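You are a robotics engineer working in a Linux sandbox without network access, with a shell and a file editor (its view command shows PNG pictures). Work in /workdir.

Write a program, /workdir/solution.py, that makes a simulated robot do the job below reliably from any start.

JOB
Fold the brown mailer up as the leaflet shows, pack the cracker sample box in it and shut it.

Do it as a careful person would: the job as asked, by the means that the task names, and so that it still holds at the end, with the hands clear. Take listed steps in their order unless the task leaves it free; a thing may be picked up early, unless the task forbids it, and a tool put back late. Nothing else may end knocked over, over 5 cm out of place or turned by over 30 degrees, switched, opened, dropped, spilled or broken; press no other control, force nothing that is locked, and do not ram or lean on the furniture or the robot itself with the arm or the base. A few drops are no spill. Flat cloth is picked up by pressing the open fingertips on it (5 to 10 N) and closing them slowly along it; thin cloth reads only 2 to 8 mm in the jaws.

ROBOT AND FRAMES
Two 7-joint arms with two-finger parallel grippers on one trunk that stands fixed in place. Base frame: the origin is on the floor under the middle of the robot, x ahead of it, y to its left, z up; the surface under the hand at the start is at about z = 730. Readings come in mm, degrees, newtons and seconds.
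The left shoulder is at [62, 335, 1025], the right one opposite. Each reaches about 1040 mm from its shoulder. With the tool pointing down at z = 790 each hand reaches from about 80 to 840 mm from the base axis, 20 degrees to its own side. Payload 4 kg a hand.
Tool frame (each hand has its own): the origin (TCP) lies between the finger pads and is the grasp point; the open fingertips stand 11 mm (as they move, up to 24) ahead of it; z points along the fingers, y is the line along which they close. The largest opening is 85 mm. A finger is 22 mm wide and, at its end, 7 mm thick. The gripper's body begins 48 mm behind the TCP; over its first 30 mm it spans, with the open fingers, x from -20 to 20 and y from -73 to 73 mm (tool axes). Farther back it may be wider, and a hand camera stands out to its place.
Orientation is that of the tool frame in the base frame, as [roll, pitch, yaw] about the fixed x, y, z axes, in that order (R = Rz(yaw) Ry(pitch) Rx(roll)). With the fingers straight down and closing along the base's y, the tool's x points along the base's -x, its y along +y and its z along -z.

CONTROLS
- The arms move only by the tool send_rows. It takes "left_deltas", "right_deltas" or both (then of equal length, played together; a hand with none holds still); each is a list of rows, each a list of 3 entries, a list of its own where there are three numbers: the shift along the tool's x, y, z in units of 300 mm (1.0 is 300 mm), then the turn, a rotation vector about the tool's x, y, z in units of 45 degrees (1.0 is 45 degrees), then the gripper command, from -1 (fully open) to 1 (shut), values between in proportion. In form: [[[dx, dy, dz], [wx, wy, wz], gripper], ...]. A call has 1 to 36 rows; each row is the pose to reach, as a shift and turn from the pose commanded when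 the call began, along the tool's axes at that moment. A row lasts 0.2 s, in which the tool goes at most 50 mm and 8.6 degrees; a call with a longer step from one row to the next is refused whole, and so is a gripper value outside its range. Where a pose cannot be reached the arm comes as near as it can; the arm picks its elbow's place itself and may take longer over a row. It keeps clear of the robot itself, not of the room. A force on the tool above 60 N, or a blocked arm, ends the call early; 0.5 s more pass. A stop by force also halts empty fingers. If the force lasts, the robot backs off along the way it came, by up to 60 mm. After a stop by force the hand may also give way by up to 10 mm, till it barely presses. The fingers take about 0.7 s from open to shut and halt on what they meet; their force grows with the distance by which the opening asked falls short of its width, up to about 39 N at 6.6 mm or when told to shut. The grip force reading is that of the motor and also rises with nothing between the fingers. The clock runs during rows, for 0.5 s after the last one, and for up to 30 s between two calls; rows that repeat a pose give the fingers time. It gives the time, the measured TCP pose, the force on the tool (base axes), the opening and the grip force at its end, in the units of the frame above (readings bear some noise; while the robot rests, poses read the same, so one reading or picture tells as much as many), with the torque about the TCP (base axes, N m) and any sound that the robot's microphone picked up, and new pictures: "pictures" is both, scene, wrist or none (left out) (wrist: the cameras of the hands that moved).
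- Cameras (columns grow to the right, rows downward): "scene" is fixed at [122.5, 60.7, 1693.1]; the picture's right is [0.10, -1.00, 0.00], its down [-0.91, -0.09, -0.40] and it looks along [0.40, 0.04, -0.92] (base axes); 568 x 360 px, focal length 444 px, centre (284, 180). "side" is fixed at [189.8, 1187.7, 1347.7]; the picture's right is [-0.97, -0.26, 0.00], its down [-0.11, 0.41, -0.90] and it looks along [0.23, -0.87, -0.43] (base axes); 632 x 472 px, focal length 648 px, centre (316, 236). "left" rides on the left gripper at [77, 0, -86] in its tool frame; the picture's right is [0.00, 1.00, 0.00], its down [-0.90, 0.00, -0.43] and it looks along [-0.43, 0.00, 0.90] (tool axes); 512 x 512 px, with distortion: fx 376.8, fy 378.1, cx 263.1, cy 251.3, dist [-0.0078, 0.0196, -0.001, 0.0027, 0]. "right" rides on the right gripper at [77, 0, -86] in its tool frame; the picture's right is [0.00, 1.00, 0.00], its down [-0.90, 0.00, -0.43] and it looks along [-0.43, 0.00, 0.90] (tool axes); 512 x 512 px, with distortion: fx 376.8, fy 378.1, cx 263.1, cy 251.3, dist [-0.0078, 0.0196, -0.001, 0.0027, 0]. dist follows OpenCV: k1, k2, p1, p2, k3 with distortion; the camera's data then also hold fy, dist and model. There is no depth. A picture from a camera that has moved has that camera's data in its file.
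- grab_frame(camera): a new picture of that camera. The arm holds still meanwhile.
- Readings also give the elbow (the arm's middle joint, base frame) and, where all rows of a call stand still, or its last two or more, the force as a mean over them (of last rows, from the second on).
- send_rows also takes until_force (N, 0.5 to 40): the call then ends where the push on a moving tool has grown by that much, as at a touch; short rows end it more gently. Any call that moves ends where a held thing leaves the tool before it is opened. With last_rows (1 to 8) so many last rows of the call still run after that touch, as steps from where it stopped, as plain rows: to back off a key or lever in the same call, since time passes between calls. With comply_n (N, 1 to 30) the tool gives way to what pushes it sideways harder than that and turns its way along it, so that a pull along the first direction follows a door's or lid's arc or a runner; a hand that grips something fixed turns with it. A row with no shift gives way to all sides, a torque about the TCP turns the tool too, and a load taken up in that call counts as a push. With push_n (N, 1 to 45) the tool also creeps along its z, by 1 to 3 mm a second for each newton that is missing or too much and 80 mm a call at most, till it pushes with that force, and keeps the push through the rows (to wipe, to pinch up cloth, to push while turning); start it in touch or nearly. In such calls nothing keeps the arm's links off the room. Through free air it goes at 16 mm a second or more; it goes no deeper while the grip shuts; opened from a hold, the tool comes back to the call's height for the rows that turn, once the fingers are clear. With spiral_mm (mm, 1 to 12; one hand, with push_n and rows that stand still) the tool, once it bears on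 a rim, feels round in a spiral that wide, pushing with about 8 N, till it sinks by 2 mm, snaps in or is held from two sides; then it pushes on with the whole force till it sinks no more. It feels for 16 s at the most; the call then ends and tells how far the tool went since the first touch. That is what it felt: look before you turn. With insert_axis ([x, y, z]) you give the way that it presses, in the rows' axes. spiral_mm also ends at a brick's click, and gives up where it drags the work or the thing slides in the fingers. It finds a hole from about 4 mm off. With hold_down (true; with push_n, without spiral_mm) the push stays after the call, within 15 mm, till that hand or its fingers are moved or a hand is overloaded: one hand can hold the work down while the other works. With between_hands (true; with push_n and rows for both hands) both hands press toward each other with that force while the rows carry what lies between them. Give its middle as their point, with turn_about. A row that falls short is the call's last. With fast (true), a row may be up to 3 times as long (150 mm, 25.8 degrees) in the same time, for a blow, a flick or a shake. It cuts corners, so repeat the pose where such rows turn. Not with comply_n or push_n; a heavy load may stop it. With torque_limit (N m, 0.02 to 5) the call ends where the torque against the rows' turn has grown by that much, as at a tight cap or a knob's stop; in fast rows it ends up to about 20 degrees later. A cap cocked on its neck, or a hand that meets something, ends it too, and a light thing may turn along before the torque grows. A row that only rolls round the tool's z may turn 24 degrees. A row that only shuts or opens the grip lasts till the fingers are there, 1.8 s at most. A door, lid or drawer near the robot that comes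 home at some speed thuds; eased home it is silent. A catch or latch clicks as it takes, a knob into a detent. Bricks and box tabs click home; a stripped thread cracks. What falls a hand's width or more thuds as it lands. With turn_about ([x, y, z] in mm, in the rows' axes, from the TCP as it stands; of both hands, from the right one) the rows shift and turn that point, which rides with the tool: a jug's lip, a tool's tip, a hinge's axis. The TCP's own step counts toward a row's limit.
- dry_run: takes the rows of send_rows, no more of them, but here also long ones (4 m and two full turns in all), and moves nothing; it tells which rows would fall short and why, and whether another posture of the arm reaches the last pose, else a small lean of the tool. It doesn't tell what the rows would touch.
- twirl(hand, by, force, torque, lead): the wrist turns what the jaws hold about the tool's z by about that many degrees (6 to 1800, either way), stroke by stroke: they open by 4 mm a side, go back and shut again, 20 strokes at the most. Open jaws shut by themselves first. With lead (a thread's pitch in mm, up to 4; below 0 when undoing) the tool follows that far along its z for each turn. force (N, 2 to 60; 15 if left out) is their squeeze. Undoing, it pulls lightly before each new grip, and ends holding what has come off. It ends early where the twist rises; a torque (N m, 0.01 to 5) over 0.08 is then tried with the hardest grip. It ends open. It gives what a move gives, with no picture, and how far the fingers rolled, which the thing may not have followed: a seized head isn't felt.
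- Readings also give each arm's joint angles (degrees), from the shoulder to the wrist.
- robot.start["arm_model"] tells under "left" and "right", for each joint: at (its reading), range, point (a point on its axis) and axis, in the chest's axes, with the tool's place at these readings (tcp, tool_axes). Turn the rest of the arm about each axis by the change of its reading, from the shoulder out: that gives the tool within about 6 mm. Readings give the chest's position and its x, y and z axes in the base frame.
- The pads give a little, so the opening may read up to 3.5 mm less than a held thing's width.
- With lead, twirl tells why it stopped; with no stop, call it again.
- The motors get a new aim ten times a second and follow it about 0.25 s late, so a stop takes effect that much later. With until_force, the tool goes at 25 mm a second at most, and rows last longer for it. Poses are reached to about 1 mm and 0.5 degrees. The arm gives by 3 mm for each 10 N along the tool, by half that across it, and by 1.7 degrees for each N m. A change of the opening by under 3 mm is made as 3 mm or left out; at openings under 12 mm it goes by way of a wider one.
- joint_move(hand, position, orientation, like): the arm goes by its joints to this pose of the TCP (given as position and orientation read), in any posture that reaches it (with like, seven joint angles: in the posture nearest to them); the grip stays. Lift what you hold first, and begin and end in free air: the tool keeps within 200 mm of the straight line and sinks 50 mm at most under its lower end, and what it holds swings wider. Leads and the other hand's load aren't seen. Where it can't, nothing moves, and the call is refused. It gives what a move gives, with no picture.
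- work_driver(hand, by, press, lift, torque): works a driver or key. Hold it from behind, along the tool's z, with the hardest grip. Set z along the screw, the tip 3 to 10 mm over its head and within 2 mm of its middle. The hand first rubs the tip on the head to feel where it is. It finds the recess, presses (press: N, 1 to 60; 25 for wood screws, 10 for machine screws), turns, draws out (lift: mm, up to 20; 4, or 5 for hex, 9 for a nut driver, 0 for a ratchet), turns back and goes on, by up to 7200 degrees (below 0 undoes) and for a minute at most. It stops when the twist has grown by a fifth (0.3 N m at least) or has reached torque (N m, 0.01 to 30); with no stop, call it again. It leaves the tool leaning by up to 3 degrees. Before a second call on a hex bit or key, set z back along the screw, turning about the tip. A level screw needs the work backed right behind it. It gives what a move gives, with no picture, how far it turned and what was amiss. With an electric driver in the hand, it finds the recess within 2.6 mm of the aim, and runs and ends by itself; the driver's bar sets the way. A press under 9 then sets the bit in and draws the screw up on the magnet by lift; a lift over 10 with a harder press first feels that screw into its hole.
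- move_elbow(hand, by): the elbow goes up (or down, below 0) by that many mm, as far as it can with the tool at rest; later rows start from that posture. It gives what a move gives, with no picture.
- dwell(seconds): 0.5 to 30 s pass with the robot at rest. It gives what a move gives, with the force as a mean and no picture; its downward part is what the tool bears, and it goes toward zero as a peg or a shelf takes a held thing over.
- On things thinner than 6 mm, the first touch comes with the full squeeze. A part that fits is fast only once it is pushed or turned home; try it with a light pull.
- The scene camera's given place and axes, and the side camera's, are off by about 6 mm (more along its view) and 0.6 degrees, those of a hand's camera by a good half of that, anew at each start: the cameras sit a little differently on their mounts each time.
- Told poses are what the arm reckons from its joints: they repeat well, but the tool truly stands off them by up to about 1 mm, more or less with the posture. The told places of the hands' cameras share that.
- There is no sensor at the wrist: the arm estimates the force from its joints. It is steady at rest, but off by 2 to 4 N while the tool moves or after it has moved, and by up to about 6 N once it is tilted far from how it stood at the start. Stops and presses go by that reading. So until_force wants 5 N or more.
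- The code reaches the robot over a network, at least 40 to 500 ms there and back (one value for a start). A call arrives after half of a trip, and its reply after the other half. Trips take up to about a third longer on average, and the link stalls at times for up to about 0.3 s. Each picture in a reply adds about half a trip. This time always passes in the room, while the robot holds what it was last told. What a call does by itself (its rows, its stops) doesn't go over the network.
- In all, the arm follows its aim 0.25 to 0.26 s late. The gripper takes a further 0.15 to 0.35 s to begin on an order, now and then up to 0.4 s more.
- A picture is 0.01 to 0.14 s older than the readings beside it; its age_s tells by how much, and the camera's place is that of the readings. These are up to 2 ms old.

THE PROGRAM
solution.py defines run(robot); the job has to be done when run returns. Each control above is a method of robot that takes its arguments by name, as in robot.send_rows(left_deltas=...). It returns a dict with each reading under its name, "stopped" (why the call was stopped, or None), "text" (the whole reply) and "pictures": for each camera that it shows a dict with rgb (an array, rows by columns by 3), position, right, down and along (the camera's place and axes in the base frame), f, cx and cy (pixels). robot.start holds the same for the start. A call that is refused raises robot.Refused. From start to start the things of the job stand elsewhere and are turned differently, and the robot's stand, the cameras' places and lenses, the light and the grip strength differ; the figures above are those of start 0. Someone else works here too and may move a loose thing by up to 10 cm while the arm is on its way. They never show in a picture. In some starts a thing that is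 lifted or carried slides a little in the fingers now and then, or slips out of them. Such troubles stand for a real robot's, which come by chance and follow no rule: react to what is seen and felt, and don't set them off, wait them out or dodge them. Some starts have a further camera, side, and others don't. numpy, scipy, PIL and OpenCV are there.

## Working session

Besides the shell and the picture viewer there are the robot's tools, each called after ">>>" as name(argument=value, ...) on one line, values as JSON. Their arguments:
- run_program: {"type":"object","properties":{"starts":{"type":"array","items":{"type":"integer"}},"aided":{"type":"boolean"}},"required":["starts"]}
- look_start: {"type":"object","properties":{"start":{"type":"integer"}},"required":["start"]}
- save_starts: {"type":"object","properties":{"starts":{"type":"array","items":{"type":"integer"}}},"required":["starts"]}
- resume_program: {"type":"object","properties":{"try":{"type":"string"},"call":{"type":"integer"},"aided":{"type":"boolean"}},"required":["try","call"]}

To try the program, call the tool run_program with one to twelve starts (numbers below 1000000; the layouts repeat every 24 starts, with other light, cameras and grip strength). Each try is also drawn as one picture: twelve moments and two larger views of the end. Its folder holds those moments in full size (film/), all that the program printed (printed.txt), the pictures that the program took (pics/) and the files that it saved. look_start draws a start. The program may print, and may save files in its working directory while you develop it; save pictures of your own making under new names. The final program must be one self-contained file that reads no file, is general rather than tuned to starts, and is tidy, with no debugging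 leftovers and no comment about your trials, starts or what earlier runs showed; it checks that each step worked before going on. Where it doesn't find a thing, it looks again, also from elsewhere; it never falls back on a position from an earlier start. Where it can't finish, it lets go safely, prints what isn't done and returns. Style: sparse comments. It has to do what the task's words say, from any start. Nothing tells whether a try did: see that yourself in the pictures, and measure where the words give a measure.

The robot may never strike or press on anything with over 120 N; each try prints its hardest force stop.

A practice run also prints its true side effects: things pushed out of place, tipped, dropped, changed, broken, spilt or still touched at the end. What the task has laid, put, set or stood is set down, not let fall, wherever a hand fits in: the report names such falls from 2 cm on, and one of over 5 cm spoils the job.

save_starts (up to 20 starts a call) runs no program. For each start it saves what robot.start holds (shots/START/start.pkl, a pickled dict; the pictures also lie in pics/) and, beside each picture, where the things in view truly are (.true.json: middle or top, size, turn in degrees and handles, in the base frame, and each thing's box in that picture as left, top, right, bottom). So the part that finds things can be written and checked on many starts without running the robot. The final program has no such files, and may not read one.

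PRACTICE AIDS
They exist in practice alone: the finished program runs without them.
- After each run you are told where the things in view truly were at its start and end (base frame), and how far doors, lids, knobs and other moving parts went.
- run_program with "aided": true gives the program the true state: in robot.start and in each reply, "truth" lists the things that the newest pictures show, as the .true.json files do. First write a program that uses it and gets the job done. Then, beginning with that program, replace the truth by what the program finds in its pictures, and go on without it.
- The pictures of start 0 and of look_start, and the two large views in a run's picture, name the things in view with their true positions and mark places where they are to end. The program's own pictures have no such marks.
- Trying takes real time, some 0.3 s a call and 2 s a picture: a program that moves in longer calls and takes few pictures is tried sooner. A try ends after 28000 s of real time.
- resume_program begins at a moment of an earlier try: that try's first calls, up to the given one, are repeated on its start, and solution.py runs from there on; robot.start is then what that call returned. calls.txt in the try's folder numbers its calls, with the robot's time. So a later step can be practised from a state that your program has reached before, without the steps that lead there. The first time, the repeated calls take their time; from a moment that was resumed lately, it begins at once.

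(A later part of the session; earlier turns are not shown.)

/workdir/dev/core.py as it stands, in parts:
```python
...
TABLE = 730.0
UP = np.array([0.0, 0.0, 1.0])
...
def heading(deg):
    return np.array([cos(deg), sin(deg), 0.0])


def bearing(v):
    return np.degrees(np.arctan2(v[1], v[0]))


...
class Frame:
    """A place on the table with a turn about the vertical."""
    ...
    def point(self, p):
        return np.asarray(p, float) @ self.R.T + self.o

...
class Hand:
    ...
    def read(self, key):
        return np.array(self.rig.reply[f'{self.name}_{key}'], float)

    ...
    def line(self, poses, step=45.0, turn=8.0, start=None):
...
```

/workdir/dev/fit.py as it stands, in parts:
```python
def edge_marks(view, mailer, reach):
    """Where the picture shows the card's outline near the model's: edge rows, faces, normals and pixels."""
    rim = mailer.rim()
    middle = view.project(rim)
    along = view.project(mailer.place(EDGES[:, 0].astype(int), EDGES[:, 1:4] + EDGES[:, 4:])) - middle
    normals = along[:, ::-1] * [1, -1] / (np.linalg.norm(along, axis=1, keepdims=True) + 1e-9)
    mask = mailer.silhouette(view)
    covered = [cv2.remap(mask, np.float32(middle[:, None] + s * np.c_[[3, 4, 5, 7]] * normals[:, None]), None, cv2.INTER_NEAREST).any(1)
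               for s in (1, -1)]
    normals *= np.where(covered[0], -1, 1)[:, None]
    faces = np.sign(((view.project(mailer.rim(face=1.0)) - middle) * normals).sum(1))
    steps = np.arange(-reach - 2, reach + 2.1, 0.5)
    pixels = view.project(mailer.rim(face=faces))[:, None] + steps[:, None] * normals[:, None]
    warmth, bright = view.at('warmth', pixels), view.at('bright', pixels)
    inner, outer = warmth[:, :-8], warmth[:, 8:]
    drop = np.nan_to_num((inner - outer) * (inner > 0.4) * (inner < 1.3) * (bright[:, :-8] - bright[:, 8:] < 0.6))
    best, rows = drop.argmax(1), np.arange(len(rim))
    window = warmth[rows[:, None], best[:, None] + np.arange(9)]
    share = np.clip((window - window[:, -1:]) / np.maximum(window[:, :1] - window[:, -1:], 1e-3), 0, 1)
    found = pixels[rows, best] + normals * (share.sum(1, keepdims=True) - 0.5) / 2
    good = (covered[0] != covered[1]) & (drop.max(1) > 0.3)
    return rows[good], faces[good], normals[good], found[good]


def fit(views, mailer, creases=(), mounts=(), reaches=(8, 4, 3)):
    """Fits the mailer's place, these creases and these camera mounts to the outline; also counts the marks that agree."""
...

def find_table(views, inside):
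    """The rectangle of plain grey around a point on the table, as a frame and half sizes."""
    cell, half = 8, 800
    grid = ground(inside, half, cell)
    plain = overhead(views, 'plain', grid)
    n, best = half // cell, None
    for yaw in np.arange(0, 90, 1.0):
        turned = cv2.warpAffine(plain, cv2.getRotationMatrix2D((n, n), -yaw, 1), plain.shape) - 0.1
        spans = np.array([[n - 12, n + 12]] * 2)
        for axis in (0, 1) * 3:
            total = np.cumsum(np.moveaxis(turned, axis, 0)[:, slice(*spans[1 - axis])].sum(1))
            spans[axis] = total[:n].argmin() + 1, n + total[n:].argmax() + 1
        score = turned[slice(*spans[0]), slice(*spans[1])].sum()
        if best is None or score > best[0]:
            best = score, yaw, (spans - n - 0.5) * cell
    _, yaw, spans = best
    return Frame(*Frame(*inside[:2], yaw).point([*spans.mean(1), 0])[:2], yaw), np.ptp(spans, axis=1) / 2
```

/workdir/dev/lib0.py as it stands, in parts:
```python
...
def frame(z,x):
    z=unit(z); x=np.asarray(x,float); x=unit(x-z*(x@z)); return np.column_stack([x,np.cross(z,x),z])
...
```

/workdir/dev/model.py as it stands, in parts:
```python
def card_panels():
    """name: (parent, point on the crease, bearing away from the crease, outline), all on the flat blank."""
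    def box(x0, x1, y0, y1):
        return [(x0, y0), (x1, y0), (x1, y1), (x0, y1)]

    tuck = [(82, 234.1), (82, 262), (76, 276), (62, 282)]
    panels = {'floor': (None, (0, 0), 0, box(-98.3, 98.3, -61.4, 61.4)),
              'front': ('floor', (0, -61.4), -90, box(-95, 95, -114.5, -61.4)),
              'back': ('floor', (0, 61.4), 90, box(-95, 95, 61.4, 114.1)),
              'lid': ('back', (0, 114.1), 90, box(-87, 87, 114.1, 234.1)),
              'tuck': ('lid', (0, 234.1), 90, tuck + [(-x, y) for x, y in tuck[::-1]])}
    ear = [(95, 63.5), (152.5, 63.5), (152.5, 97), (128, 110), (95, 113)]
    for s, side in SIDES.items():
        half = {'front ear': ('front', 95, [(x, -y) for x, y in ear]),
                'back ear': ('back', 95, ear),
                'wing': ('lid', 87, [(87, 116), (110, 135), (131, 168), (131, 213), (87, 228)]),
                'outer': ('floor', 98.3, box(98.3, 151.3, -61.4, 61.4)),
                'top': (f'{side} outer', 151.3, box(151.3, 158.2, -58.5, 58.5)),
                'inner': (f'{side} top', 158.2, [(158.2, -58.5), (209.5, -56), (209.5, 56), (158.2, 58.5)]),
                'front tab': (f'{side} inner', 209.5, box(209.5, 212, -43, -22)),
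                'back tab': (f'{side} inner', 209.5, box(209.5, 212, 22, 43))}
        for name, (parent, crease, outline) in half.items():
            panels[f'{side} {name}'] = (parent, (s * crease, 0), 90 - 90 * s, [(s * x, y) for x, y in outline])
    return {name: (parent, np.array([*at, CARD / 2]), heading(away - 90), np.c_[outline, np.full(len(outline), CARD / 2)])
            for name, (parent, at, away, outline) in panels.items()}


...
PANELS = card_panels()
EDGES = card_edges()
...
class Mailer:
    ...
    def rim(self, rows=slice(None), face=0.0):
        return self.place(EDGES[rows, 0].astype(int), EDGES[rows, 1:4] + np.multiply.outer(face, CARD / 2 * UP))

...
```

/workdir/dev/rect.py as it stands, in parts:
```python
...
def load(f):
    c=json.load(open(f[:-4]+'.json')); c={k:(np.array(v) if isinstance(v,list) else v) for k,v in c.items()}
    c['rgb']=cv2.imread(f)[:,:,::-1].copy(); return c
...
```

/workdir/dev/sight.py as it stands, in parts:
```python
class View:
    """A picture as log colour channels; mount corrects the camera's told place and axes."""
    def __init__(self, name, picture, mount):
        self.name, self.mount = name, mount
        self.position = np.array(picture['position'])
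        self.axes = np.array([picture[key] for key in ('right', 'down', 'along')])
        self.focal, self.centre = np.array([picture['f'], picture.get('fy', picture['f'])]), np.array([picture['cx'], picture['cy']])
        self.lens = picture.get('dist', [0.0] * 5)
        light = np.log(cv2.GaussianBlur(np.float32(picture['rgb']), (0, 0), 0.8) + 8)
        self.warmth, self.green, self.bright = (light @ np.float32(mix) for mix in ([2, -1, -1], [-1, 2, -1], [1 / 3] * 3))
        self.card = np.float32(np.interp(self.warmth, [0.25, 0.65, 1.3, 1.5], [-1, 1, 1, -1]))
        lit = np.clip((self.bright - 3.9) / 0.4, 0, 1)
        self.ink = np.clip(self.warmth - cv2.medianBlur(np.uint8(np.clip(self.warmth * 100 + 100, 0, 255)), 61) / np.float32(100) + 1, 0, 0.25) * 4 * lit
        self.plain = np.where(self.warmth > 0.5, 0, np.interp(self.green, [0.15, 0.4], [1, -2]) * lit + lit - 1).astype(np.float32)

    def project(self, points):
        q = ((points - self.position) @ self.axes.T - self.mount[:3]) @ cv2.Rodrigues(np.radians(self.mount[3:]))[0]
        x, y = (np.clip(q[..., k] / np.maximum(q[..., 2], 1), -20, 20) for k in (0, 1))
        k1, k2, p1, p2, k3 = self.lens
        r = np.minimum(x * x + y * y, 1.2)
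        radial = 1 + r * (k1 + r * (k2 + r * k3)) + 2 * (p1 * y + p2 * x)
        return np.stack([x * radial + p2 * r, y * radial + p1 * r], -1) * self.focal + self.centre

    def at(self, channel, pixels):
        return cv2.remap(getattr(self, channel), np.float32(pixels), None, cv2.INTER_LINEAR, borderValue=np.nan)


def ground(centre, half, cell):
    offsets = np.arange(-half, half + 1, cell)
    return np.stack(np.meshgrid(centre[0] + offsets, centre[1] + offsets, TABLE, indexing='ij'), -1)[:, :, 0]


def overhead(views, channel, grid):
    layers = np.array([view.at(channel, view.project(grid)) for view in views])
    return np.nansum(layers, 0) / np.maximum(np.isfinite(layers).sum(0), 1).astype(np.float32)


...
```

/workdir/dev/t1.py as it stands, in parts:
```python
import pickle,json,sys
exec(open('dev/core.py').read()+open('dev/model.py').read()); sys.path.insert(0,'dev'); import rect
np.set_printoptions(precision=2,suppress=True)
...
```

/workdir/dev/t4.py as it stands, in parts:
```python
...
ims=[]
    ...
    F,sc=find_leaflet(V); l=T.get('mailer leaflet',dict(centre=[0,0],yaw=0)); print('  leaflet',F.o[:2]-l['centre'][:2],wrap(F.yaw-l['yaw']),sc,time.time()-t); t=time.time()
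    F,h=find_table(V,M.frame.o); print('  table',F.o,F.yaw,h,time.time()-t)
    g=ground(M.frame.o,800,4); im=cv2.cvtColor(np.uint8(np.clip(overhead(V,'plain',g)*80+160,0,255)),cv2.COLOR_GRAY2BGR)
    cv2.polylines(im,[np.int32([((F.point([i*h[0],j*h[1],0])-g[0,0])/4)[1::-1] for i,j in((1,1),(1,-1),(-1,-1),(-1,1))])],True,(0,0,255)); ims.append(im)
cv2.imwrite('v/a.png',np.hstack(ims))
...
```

View /workdir/v/a.png

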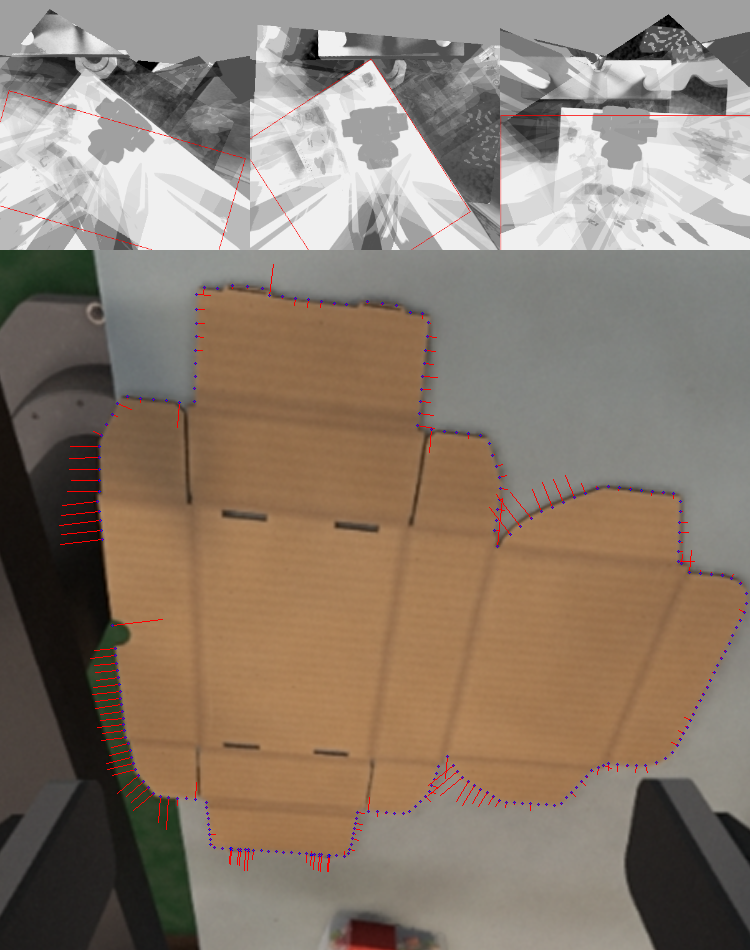

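```bash
cd /workdir && python3 - <<'EOF'
s=open('dev/sight.py').read()
s=s.replace("""        light = np.log(cv2.GaussianBlur(np.float32(picture['rgb']), (0, 0), 0.8) + 8)
""","""        rgb = cv2.GaussianBlur(np.float32(picture['rgb']), (0, 0), 0.8)
        self.brown, light = rgb @ np.float32([2, -1, -1]), np.log(rgb + 8)
""")
open('dev/sight.py','w').write(s)
s=open('dev/fit.py').read()
s=s.replace("window = warmth[rows","window = view.at('brown', pixels)[rows").replace("warmth, bright = view.at('warmth', pixels), view.at('bright', pixels)","warmth = view.at('warmth', pixels)").replace(" * (bright[:, :-8] - bright[:, 8:] < 0.6)","")
s=s.replace("drop = np.nan_to_num((inner - outer) * (inner > 0.4) * (inner < 1.3))","brown = view.at('brown', pixels)\n    drop = np.nan_to_num((brown[:, 2:-6] - brown[:, 6:-2]) * (inner - outer > 0.3) * (inner > 0.4) * (inner < 1.3))").replace("view.at('brown', pixels)[rows","brown[rows").replace("drop.max(1) > 0.3","drop.max(1) > 3")
i=s.index('def find_table')
s=s[:i]+'''def find_table(views, inside):
    """The table's edges around a point on it, as rows of outward normal and offset."""
    cell, n = 8, 85
    plain, best = overhead(views, 'plain', ground(inside, n * cell, cell)), (0, [])
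    near = np.hypot(*np.mgrid[-n + 2:n - 1, -n:n + 1]) < n - 3
    for yaw in np.arange(0, 90, 1.0):
        edges, total = [], 0
        for outward in yaw + np.arange(0, 360, 90):
            turned = cv2.warpAffine(plain, cv2.getRotationMatrix2D((n, n), -outward, 1), plain.shape)
            length = cell * (np.clip(turned[:-4] - turned[4:] - 0.5, 0, 1) * near).sum(1)[n - 2:]
            if length.max() > 130:
                edges.append([*heading(outward), heading(outward) @ inside + cell * length.argmax()])
                total += length.max()
        best = max(best, (total, edges))
    return np.array(best[1]).reshape(-1, 4), best[0]
'''
open('dev/fit.py','w').write(s)
s=open('dev/t4.py').read()
s=s.replace("F,h=find_table(V,M.frame.o); print('  table',F.o,F.yaw,h,time.time()-t)","E,h=find_table(V,M.frame.o); print('  table',[(round(bearing(e)),round(e[3])) for e in E],h,time.time()-t)")
i=s.index("    cv2.polylines"); s=s[:i]+'''    for e in E: cv2.line(im,*[np.int32(((e[:3]*e[3]+k*np.cross(e[:3],UP)-g[0,0])/4)[1::-1]) for k in(-2000,2000)],(0,0,255))
    ims.append(im)
    for v in V[3:]:
        if v.name=='scene': continue
        r,fa,no,fo=edge_marks(v,M,4); P=M.rim(r,fa); nm=np.cross(EDGES[r,4:],UP); p=v.project(P); k=((v.project(P+nm@M.frame.R.T)-p)*no).sum(1)
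        for a,b in zip(r,((fo-p)*no).sum(1)/k): RES.setdefault(a,[]).append(b)
cv2.imwrite('v/a.png',np.hstack(ims))
for i,n in enumerate(PANELS):
    if 'left' in n: continue
    print(n,' '.join('%.0f,%.0f:%.1f'%(*EDGES[r,1:3],np.median(RES[r])) for r in sorted(RES) if EDGES[r,0]==i and len(RES[r])>5 and (r%2==0 or 'wing' in n) and EDGES[r,1]>0))
'''
open('dev/t4.py','w').write(s.replace('ims=[]','ims=[];RES={}'))
EOF
python3 dev/t4.py runs/045_* | grep -v "raw\|one" | cut -c1-420
```

```text
runs/045_start14 search [2.71 8.71 1.  ] 0.09226179122924805
  cal [-0.05 -0.61 -0.37] 2876 0.6864562034606934 [-11.21  -1.05  -7.01   0.27  -0.04  -0.54] [-2.96  4.12 -2.04 -0.22 -0.   -0.11] [ 2.07  0.22 -5.62  0.33  0.14  0.06]
  leaflet [  1. -13.] -3.0 0.36520542038811576 0.4396634101867676
  table [(140, -151), (-130, -187)] 1138.4719 0.06711745262145996
runs/045_start5 search [ 5.14 -2.   -2.  ] 0.09441256523132324
  cal [-1.33 -1.08 -0.51] 2935 0.7177314758300781 [ 0.31 -0.53 -8.66  0.63  0.63  0.15] [ 1.08  2.05  4.15  0.2  -0.09 -0.04] [ 3.24 -1.45  2.57  0.04  0.28  0.19]
  leaflet [  0. -13.] 1.0 0.37332624859280056 0.43712329864501953
  table [(124, -205), (-146, -71)] 1401.6682 0.07051801681518555
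runs/045_start6 search [-1.71 -2.71  2.  ] 0.09456872940063477
  cal [-1.33  0.1   0.45] 2854 0.6342341899871826 [-6.02 -0.27 -5.42  0.11  0.2  -0.27] [-1.27  0.21 -2.8  -0.13  0.53  0.19] [ 5.18  2.22  0.36 -0.09 -0.01 -0.01]
  leaflet [796.  96.] -93 0.4214000966813829 0.4551539421081543
  table [(177, -213), (-93, 236)] 1073.0671 0.06911873817443848
floor 
front 6,-114:-6.0 18,-114:0.0 31,-114:0.1 43,-114:0.0 55,-114:0.0 67,-114:0.0 80,-114:0.0 92,-114:-0.0
back 
lid 87,231:0.8
tuck 82,238:0.9 82,252:0.1 80,266:0.8 72,278:-0.0 59,282:-0.6 46,282:-0.6 34,282:-0.5 22,282:-0.3 9,282:-0.6
right front ear 152,-67:2.0 152,-80:0.1 152,-94:0.1 143,-102:0.0 131,-108:0.0 118,-111:-0.1 105,-112:0.0
right back ear 152,74:-0.0 152,87:-0.0 149,99:-0.1 137,105:-0.0 125,110:0.2 112,112:-0.0 98,113:-0.0
right wing 96,123:2.7 101,128:3.3 107,133:2.4 112,138:2.2 115,143:2.3 119,149:1.9 122,154:1.7 126,160:1.0 129,165:0.1 131,171:-0.1 131,178:-0.0 131,184:-0.0 131,190:-0.1 131,197:-0.0 131,203:0.0 131,210:-0.1 128,214:-0.1 122,216:-0.0 115,218:0.0 109,220:0.1 103,223:0.1 96,225:0.3 90,227:0.7
right outer 
right top 
right inner 168,-58:-0.0 181,-57:-0.0 193,-57:-0.1 206,-56:-0.1 210,-47:0.1 210,-34:2.1 210,-22:1.4 210,-9:-0.0 210,3:-0.0 210,16:0.0 210,28:2.2 210,40:1.9 210,53:-0.0 200,56:-0.0 187,57:0.0 174,58:0.1 161,58:0.1
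right front tab 212,-40:-0.4 212,-26:-0.4 210,-32:-2.1
right back tab 212,26:-0.7 212,40:-0.4 210,32:-2.2
```

```bash
cd /workdir && python3 - <<'EOF'
s=open('dev/model.py').read()
s=s.replace("[(87, 116), (110, 135), (131, 168), (131, 213), (87, 228)]","[(87, 116), (101, 123.5), (113, 135.5), (123, 151.5), (131, 168), (131, 213), (87, 228)]")
s=s.replace("(82, 262), (76, 276), (62, 282)","(82, 264), (76, 276), (62, 281.5)").replace("209.5, 212,","209.5, 211.6,")
open('dev/model.py','w').write(s)
EOF
echo 037; grep -v ">>" runs/037_start2/printed.txt | cut -c1-135 | awk 'NR<4 || NR%2==0'; head -3 runs/037_start2/calls.txt; for r in 030 032 034 035 036; do echo $r; grep -v ">>" runs/${r}_start2/printed.txt | head -1| cut -c1-135; done; echo 039;  cat runs/039_start2/printed.txt runs/040_start2/printed.txt runs/041_start2/printed.txt| cut -c1-135; echo 027; grep -v ">>" runs/027_start2/printed.txt | cut -c1-120 | head -26
```

```text
037
width 2.8
341s dragged [  1 -61  14] F [ 0 -1  0] F=90 [1 0 2] -75.0 0
344s let go [  1 -63  75] F [ 1 -2 -2] F=90 [1 0 1] -75.0 0
354s 22 [203  -2  21] F [ 8  0 -1] F=88 B=85 rfe=83 rbe=75 ro=3 rt=10 ri=9 [-3  2  1] -75.0 0
359s rest [225   0  15] F [ 0  0 -4] F=88 B=85 rfe=83 rbe=75 ro=0 rt=8 ri=3 [-3  2  1] -75.0 0
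364s curl (112, 65) [129   0  50] F [ 0  0 -2] F=88 B=85 rfe=83 rbe=75 ro=-0 rt=7 ri=3 [0 0 1] -75.0 0
366s curl (86, 65) [103   0  51] F [ 3 -1 -4] F=88 B=85 rfe=83 rbe=75 ro=-0 rt=7 ri=3 [0 0 1] -75.0 0
368s curl (66, 59) [83  0 44] F [ 1  1 -1] F=88 B=85 rfe=86 rbe=86 ro=-0 rt=7 ri=3 [0 0 1] -75.0 0
371s roll 14 40 40.0 [81  0 39] F [ 0 -1 -3] F=88 B=85 rfe=86 rbe=86 ro=0 rt=7 ri=3 [0 0 1] -75.0 0
379s roll 0 24 24.0 [88  0 26] F [ 0  0 -2] F=88 B=85 rfe=88 rbe=88 ro=0 rt=7 ri=3 [0 0 1] -75.0 0
382s roll 0 12 12.0 [94 -1 10] F [ 0 -1 -1] F=88 B=85 rfe=87 rbe=87 ro=0 rt=7 ri=3 [0 0 1] -75.0 0
384s end 8.4 [96  0 10] F [ 0  0 -1] F=88 B=85 rfe=88 rbe=88 ro=0 rt=7 ri=3 [0 0 1] -75.0 0
1 6.1 s send_rows
2 13.1 s send_rows
3 14.5 s send_rows
030
256s push [208   0  -1] F [11 -1  5] F=76 B=77 rfe=83 rbe=75 ro=0 rt=-0 ri=-0 [0 0 1] -81.0 0
032
288s start [-94   0  18] F [ 1  1 -2] F=82 B=82 lfe=90 lbe=90 lo=90 lt=59 li=121 [0 0 2] -81.0 0
034
-93.92761845200799
035
305s leant [-94  38  25] F [3 1 2] F=82 B=82 lfe=90 lbe=90 lo=90 lt=51 li=121 [-3 13  2] -59.0 0
036
width 2.8
039
356s 28 [200  -3  23] F [11  0  1] F=87 B=86 rfe=83 rbe=75 ro=-0 rt=14 ri=14 [-2  0  1] -75.0 0
358s down [214  -1   3] F [ 0  0 -1] F=87 B=86 rfe=83 rbe=75 ro=1 rt=1 ri=1 [-2  0  1] -75.0 0
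360s 30 [201  -1  22] F [12 -4  0] F=87 B=86 rfe=83 rbe=75 ro=-0 rt=12 ri=12 [-2  0  1] -75.0 0
363s 78 [155  -1  50] F [ 4 -1 -4] F=87 B=86 rfe=83 rbe=75 ro=12 rt=14 ri=64 [-3  0  1] -75.0 0
364s rest [224  -1  14] F [ 1  0 -2] F=87 B=86 rfe=83 rbe=75 ro=0 rt=2 ri=30 [-3  0  1] -75.0 0
368s 40 [130  35  81] F [ 3 -1 -2] F=87 B=85 rfe=83 rbe=80 ro=38 rt=13 ri=64 [0 0 1] -75.0 0
370s curl [105  35  52] F [ 4  0 -2] F=87 B=86 rfe=86 rbe=85 ro=60 rt=11 ri=94 [-1  0  1] -75.0 0
372s curl [86 35 49] F [3 0 1] F=87 B=86 rfe=89 rbe=89 ro=88 rt=8 ri=86 [-1  0  1] -75.0 0
373s roll 27 44 44.0 [80 24 44] F [ 3 -1  0] F=87 B=86 rfe=90 rbe=90 ro=89 rt=10 ri=91 [-1  0  1] -75.0 0
375s roll 14 40 40.0 [80 24 41] F [2 1 0] F=87 B=86 rfe=90 rbe=90 ro=90 rt=10 ri=102 [-1  0  1] -75.0 0
377s roll 0 33 33.2 [83 25 34] F [ 3 -2  3] F=87 B=86 rfe=90 rbe=90 ro=90 rt=10 ri=120 [-1  0  1] -75.0 0
378s roll 0 24 24.4 [88 24 26] F [ 3 -1  0] F=87 B=86 rfe=90 rbe=90 ro=90 rt=10 ri=138 [-1  0  1] -75.0 0
380s roll 0 15 19.6 [90 25 24] F [ 2 -3  6] F=87 B=86 rfe=90 rbe=90 ro=90 rt=21 ri=136 [-1  0  1] -75.0 0
382s roll 0 10.5 14.4 [92 25 23] F [ 4 -3  7] F=87 B=86 rfe=90 rbe=90 ro=90 rt=39 ri=129 [-1  0  1] -75.0 0
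384s press 10 12.4 [94 25 13] F [ 3  0 11] F=87 B=86 rfe=90 rbe=90 ro=90 rt=52 ri=123 [-1  0  1] -75.0 0
385s press 20 11.6 [94 24 11] F [ 2  2 20] F=87 B=86 rfe=90 rbe=90 ro=90 rt=54 ri=122 [-1  0  1] -75.0 0
386s press 30 12.0 [94 23  9] F [ 3  1 28] F=87 B=86 rfe=90 rbe=90 ro=90 rt=70 ri=107 [-1  0  1] -75.0 0
388s press 40 12.0 [94 23  8] F [ 3  2 37] F=87 B=86 rfe=90 rbe=90 ro=90 rt=70 ri=106 [-1  0  1] -75.0 0
390s ease 14.4 [93 22 10] F [ 0 -2  0] F=87 B=86 rfe=90 rbe=90 ro=90 rt=58 ri=115 [-1  0  1] -75.0 0
392s done [94 31 89] F [ 2 -3 -2] F=87 B=86 rfe=85 rbe=84 ro=52 rt=36 ri=77 [-1  0  1] -75.0 0
   >> stopped in row 3 (left hand): the held thing left the tool; the commanded pose is now the measured one
383s shut 12.4 [95 24 22] F [ 5 -3  5] F=87 B=86 rfe=90 rbe=90 ro=91 rt=46 ri=126 [0 0 1] -75.0 0
385s press 10 10.8 [96 26 15] F [ 5 -2 11] F=87 B=86 rfe=90 rbe=90 ro=90 rt=54 ri=123 [0 0 1] -75.0 0
386s press 20 10.0 [96 25 12] F [ 4 -1 21] F=87 B=86 rfe=90 rbe=90 ro=90 rt=58 ri=121 [0 0 1] -75.0 0
387s press 25 9.2 [96 24 11] F [ 3 -1 25] F=87 B=86 rfe=90 rbe=90 ro=90 rt=60 ri=119 [0 0 1] -75.0 0
388s press 30 9.2 [96 24  9] F [ 2  1 27] F=87 B=86 rfe=90 rbe=90 ro=90 rt=68 ri=111 [0 0 1] -75.0 0
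   >> heard: click, click
389s press 35 10.0 [96 24  8] F [ 2  3 30] F=87 B=86 rfe=90 rbe=90 ro=90 rt=81 ri=99 [0 0 1] -75.0 0
390s press 40 9.6 [96 23  7] F [ 3  3 34] F=87 B=86 rfe=90 rbe=90 ro=90 rt=82 ri=98 [0 0 1] -75.0 0
391s press 45 9.6 [96 23  6] F [ 4  3 39] F=87 B=86 rfe=90 rbe=90 ro=90 rt=87 ri=94 [0 0 1] -75.0 0
396s done [94 31 89] F [ 2 -2 -2] F=87 B=86 rfe=90 rbe=90 ro=89 rt=86 ri=94 [0 0 1] -75.0 0
027
127s 48 [ -1 190 153] F [3 1 1] B=8 L=53 T=5 rbe=0 F=83 [ 0 -1  1] -10.0 0
132s rest [  0 292 104] F [ 2  1 -3] B=-0 L=19 T=1 rbe=0 F=83 [ 0 -1  1] -10.0 0
133s fork [  0 246  69] F [ 1  0 -3] B=-0 L=19 T=1 F=83 [ 0 -1  1] -10.0 0
136s pinched [  0 228  73] F [ 3  1 -1] B=1 L=30 T=7 F=83 [ 0 -1  1] -10.0 0
2.8
138s 55 [  0 169 154] F [ 1 -4 -9] B=32 L=28 T=-4 F=83 [ 0 -1  4] -10.0 2
141s 95 [  1  46 191] F [-3  2 -8] B=74 L=26 T=-4 rbe=0 F=83 [ 0 -1  4] -10.0 3
147s rest [  0 261 169] F [ 1 -1 -2] B=34 L=21 T=-1 rbe=0 F=83 [ 0 -1  1] -10.0 0
150s in [  0 130  28] F [ 2  0 -1] B=41 L=26 T=-1 rbe=0 F=83 [ 0 -1  1] -10.0 0
151s face 50 [ 0 85 31] F [ 1  3 -1] B=56 L=31 T=-1 rbe=0 F=83 [ 0 -1  1] -10.0 0
152s face 70 [ 0 74 37] F [ 2  4 -3] B=70 L=25 T=-1 rbe=0 F=83 [ 0 -1  1] -10.0 0
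154s face 90 [ 0 63 40] F [ 0  4 -4] B=85 L=25 T=-1 rbe=0 F=83 [ 0 -1  1] -10.0 0
155s face 110 [ 0 49 38] F [-1  8  2] B=104 L=11 T=-1 rbe=0 F=83 [ 0 -1  1] -10.0 0
156s face 125 [ 0 39 34] F [1 6 6] B=121 L=-16 T=-1 rbe=0 F=83 [ 0 -1  1] -10.0 0
157s face 140 [ 0 32 29] F [ 0 10 18] B=135 L=-38 T=-1 rbe=-1 F=83 [ 0 -1  1] -10.0 0
158s face 153 [ 0 29 26] F [-3 14 34] B=143 L=-51 T=-1 rbe=-16 F=83 [ 0 -1  1] -10.0 0
167s rest [  0 261  60] F [ 1 -1 -1] B=83 L=-31 T=-1 rbe=-27 F=83 [ 0 -1  1] -10.0 0
170s free [  0 261  60] F [ 2 -1 -1] B=83 L=-31 T=-1 rbe=-27 F=83 [-1 -2  1] -10.0 0
width 2.8
185s dragged [  0 -62  13] F [ 0 -1  0] F=90 [-1 -1  2] -80.0 0
187s let go [  0 -63  74] F [ 1 -1 -2] F=83 [-1 -1  1] -80.0 0
196s start [122 -91  19] F [1 0 0] F=83 B=81 L=-31 rfe=-0 rbe=-27 ro=0 [0 0 1] -80.0 0
197s 70 [122 -37  19] F [ 2 -3 -1] F=86 B=81 L=-31 rfe=63 rbe=-27 ro=0 [0 0 1] -80.0 0
198s 150 [ 72 -34  20] F [ 3  0 -3] F=77 B=81 L=-31 rfe=149 rbe=-27 ro=0 [0 0 1] -80.0 0
203s rest [174  -1  19] F [ 0  1 -2] F=76 B=81 L=-31 rfe=83 rbe=-27 rw=0 ro=0 [0 0 1] -80.0 0
206s start [135 102  21] F [13 13 -3] F=76 B=88 L=-31 rfe=83 rbe=-56 rw=0 ro=0 [-6 -7  1] -84.0 0
```

```bash
cd /workdir && cat > dev/t5.py <<'EOF'
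import pickle,json,sys,time,glob,os
exec(''.join(open(f'dev/{p}.py').read() for p in ('core','model','sight','fit')))
ims=[]
for f in sorted(glob.glob('runs/045_*')):
    D=pickle.load(open(f+'/survey.pkl','rb')); T={x['name']:x for d in D for x in d['truth']}; c=T['cracker sample box']; C=Frame(*c['centre'][:2],c['yaw'])
    for d in D:
      for k in ('right',):
        v=View(k,d['pictures'][k],np.zeros(6)); v.rgb=np.float32(d['pictures'][k]['rgb']); g=C.point(ground((0,0),85,1)-(TABLE-28)*UP); px=v.project(g); im=v.at('rgb',px)
        if np.isnan(im).mean()<.15: ims.append(np.vstack([np.uint8(np.nan_to_num(im))[:,:,::-1],cv2.applyColorMap(np.uint8(np.clip(np.nan_to_num(-v.at('green',px))*200+40,0,255)),cv2.COLORMAP_TURBO)]))
cv2.imwrite('v/a.png',np.hstack(ims[:8]))
EOF
python3 dev/t5.py
```

```text
(no output)
```

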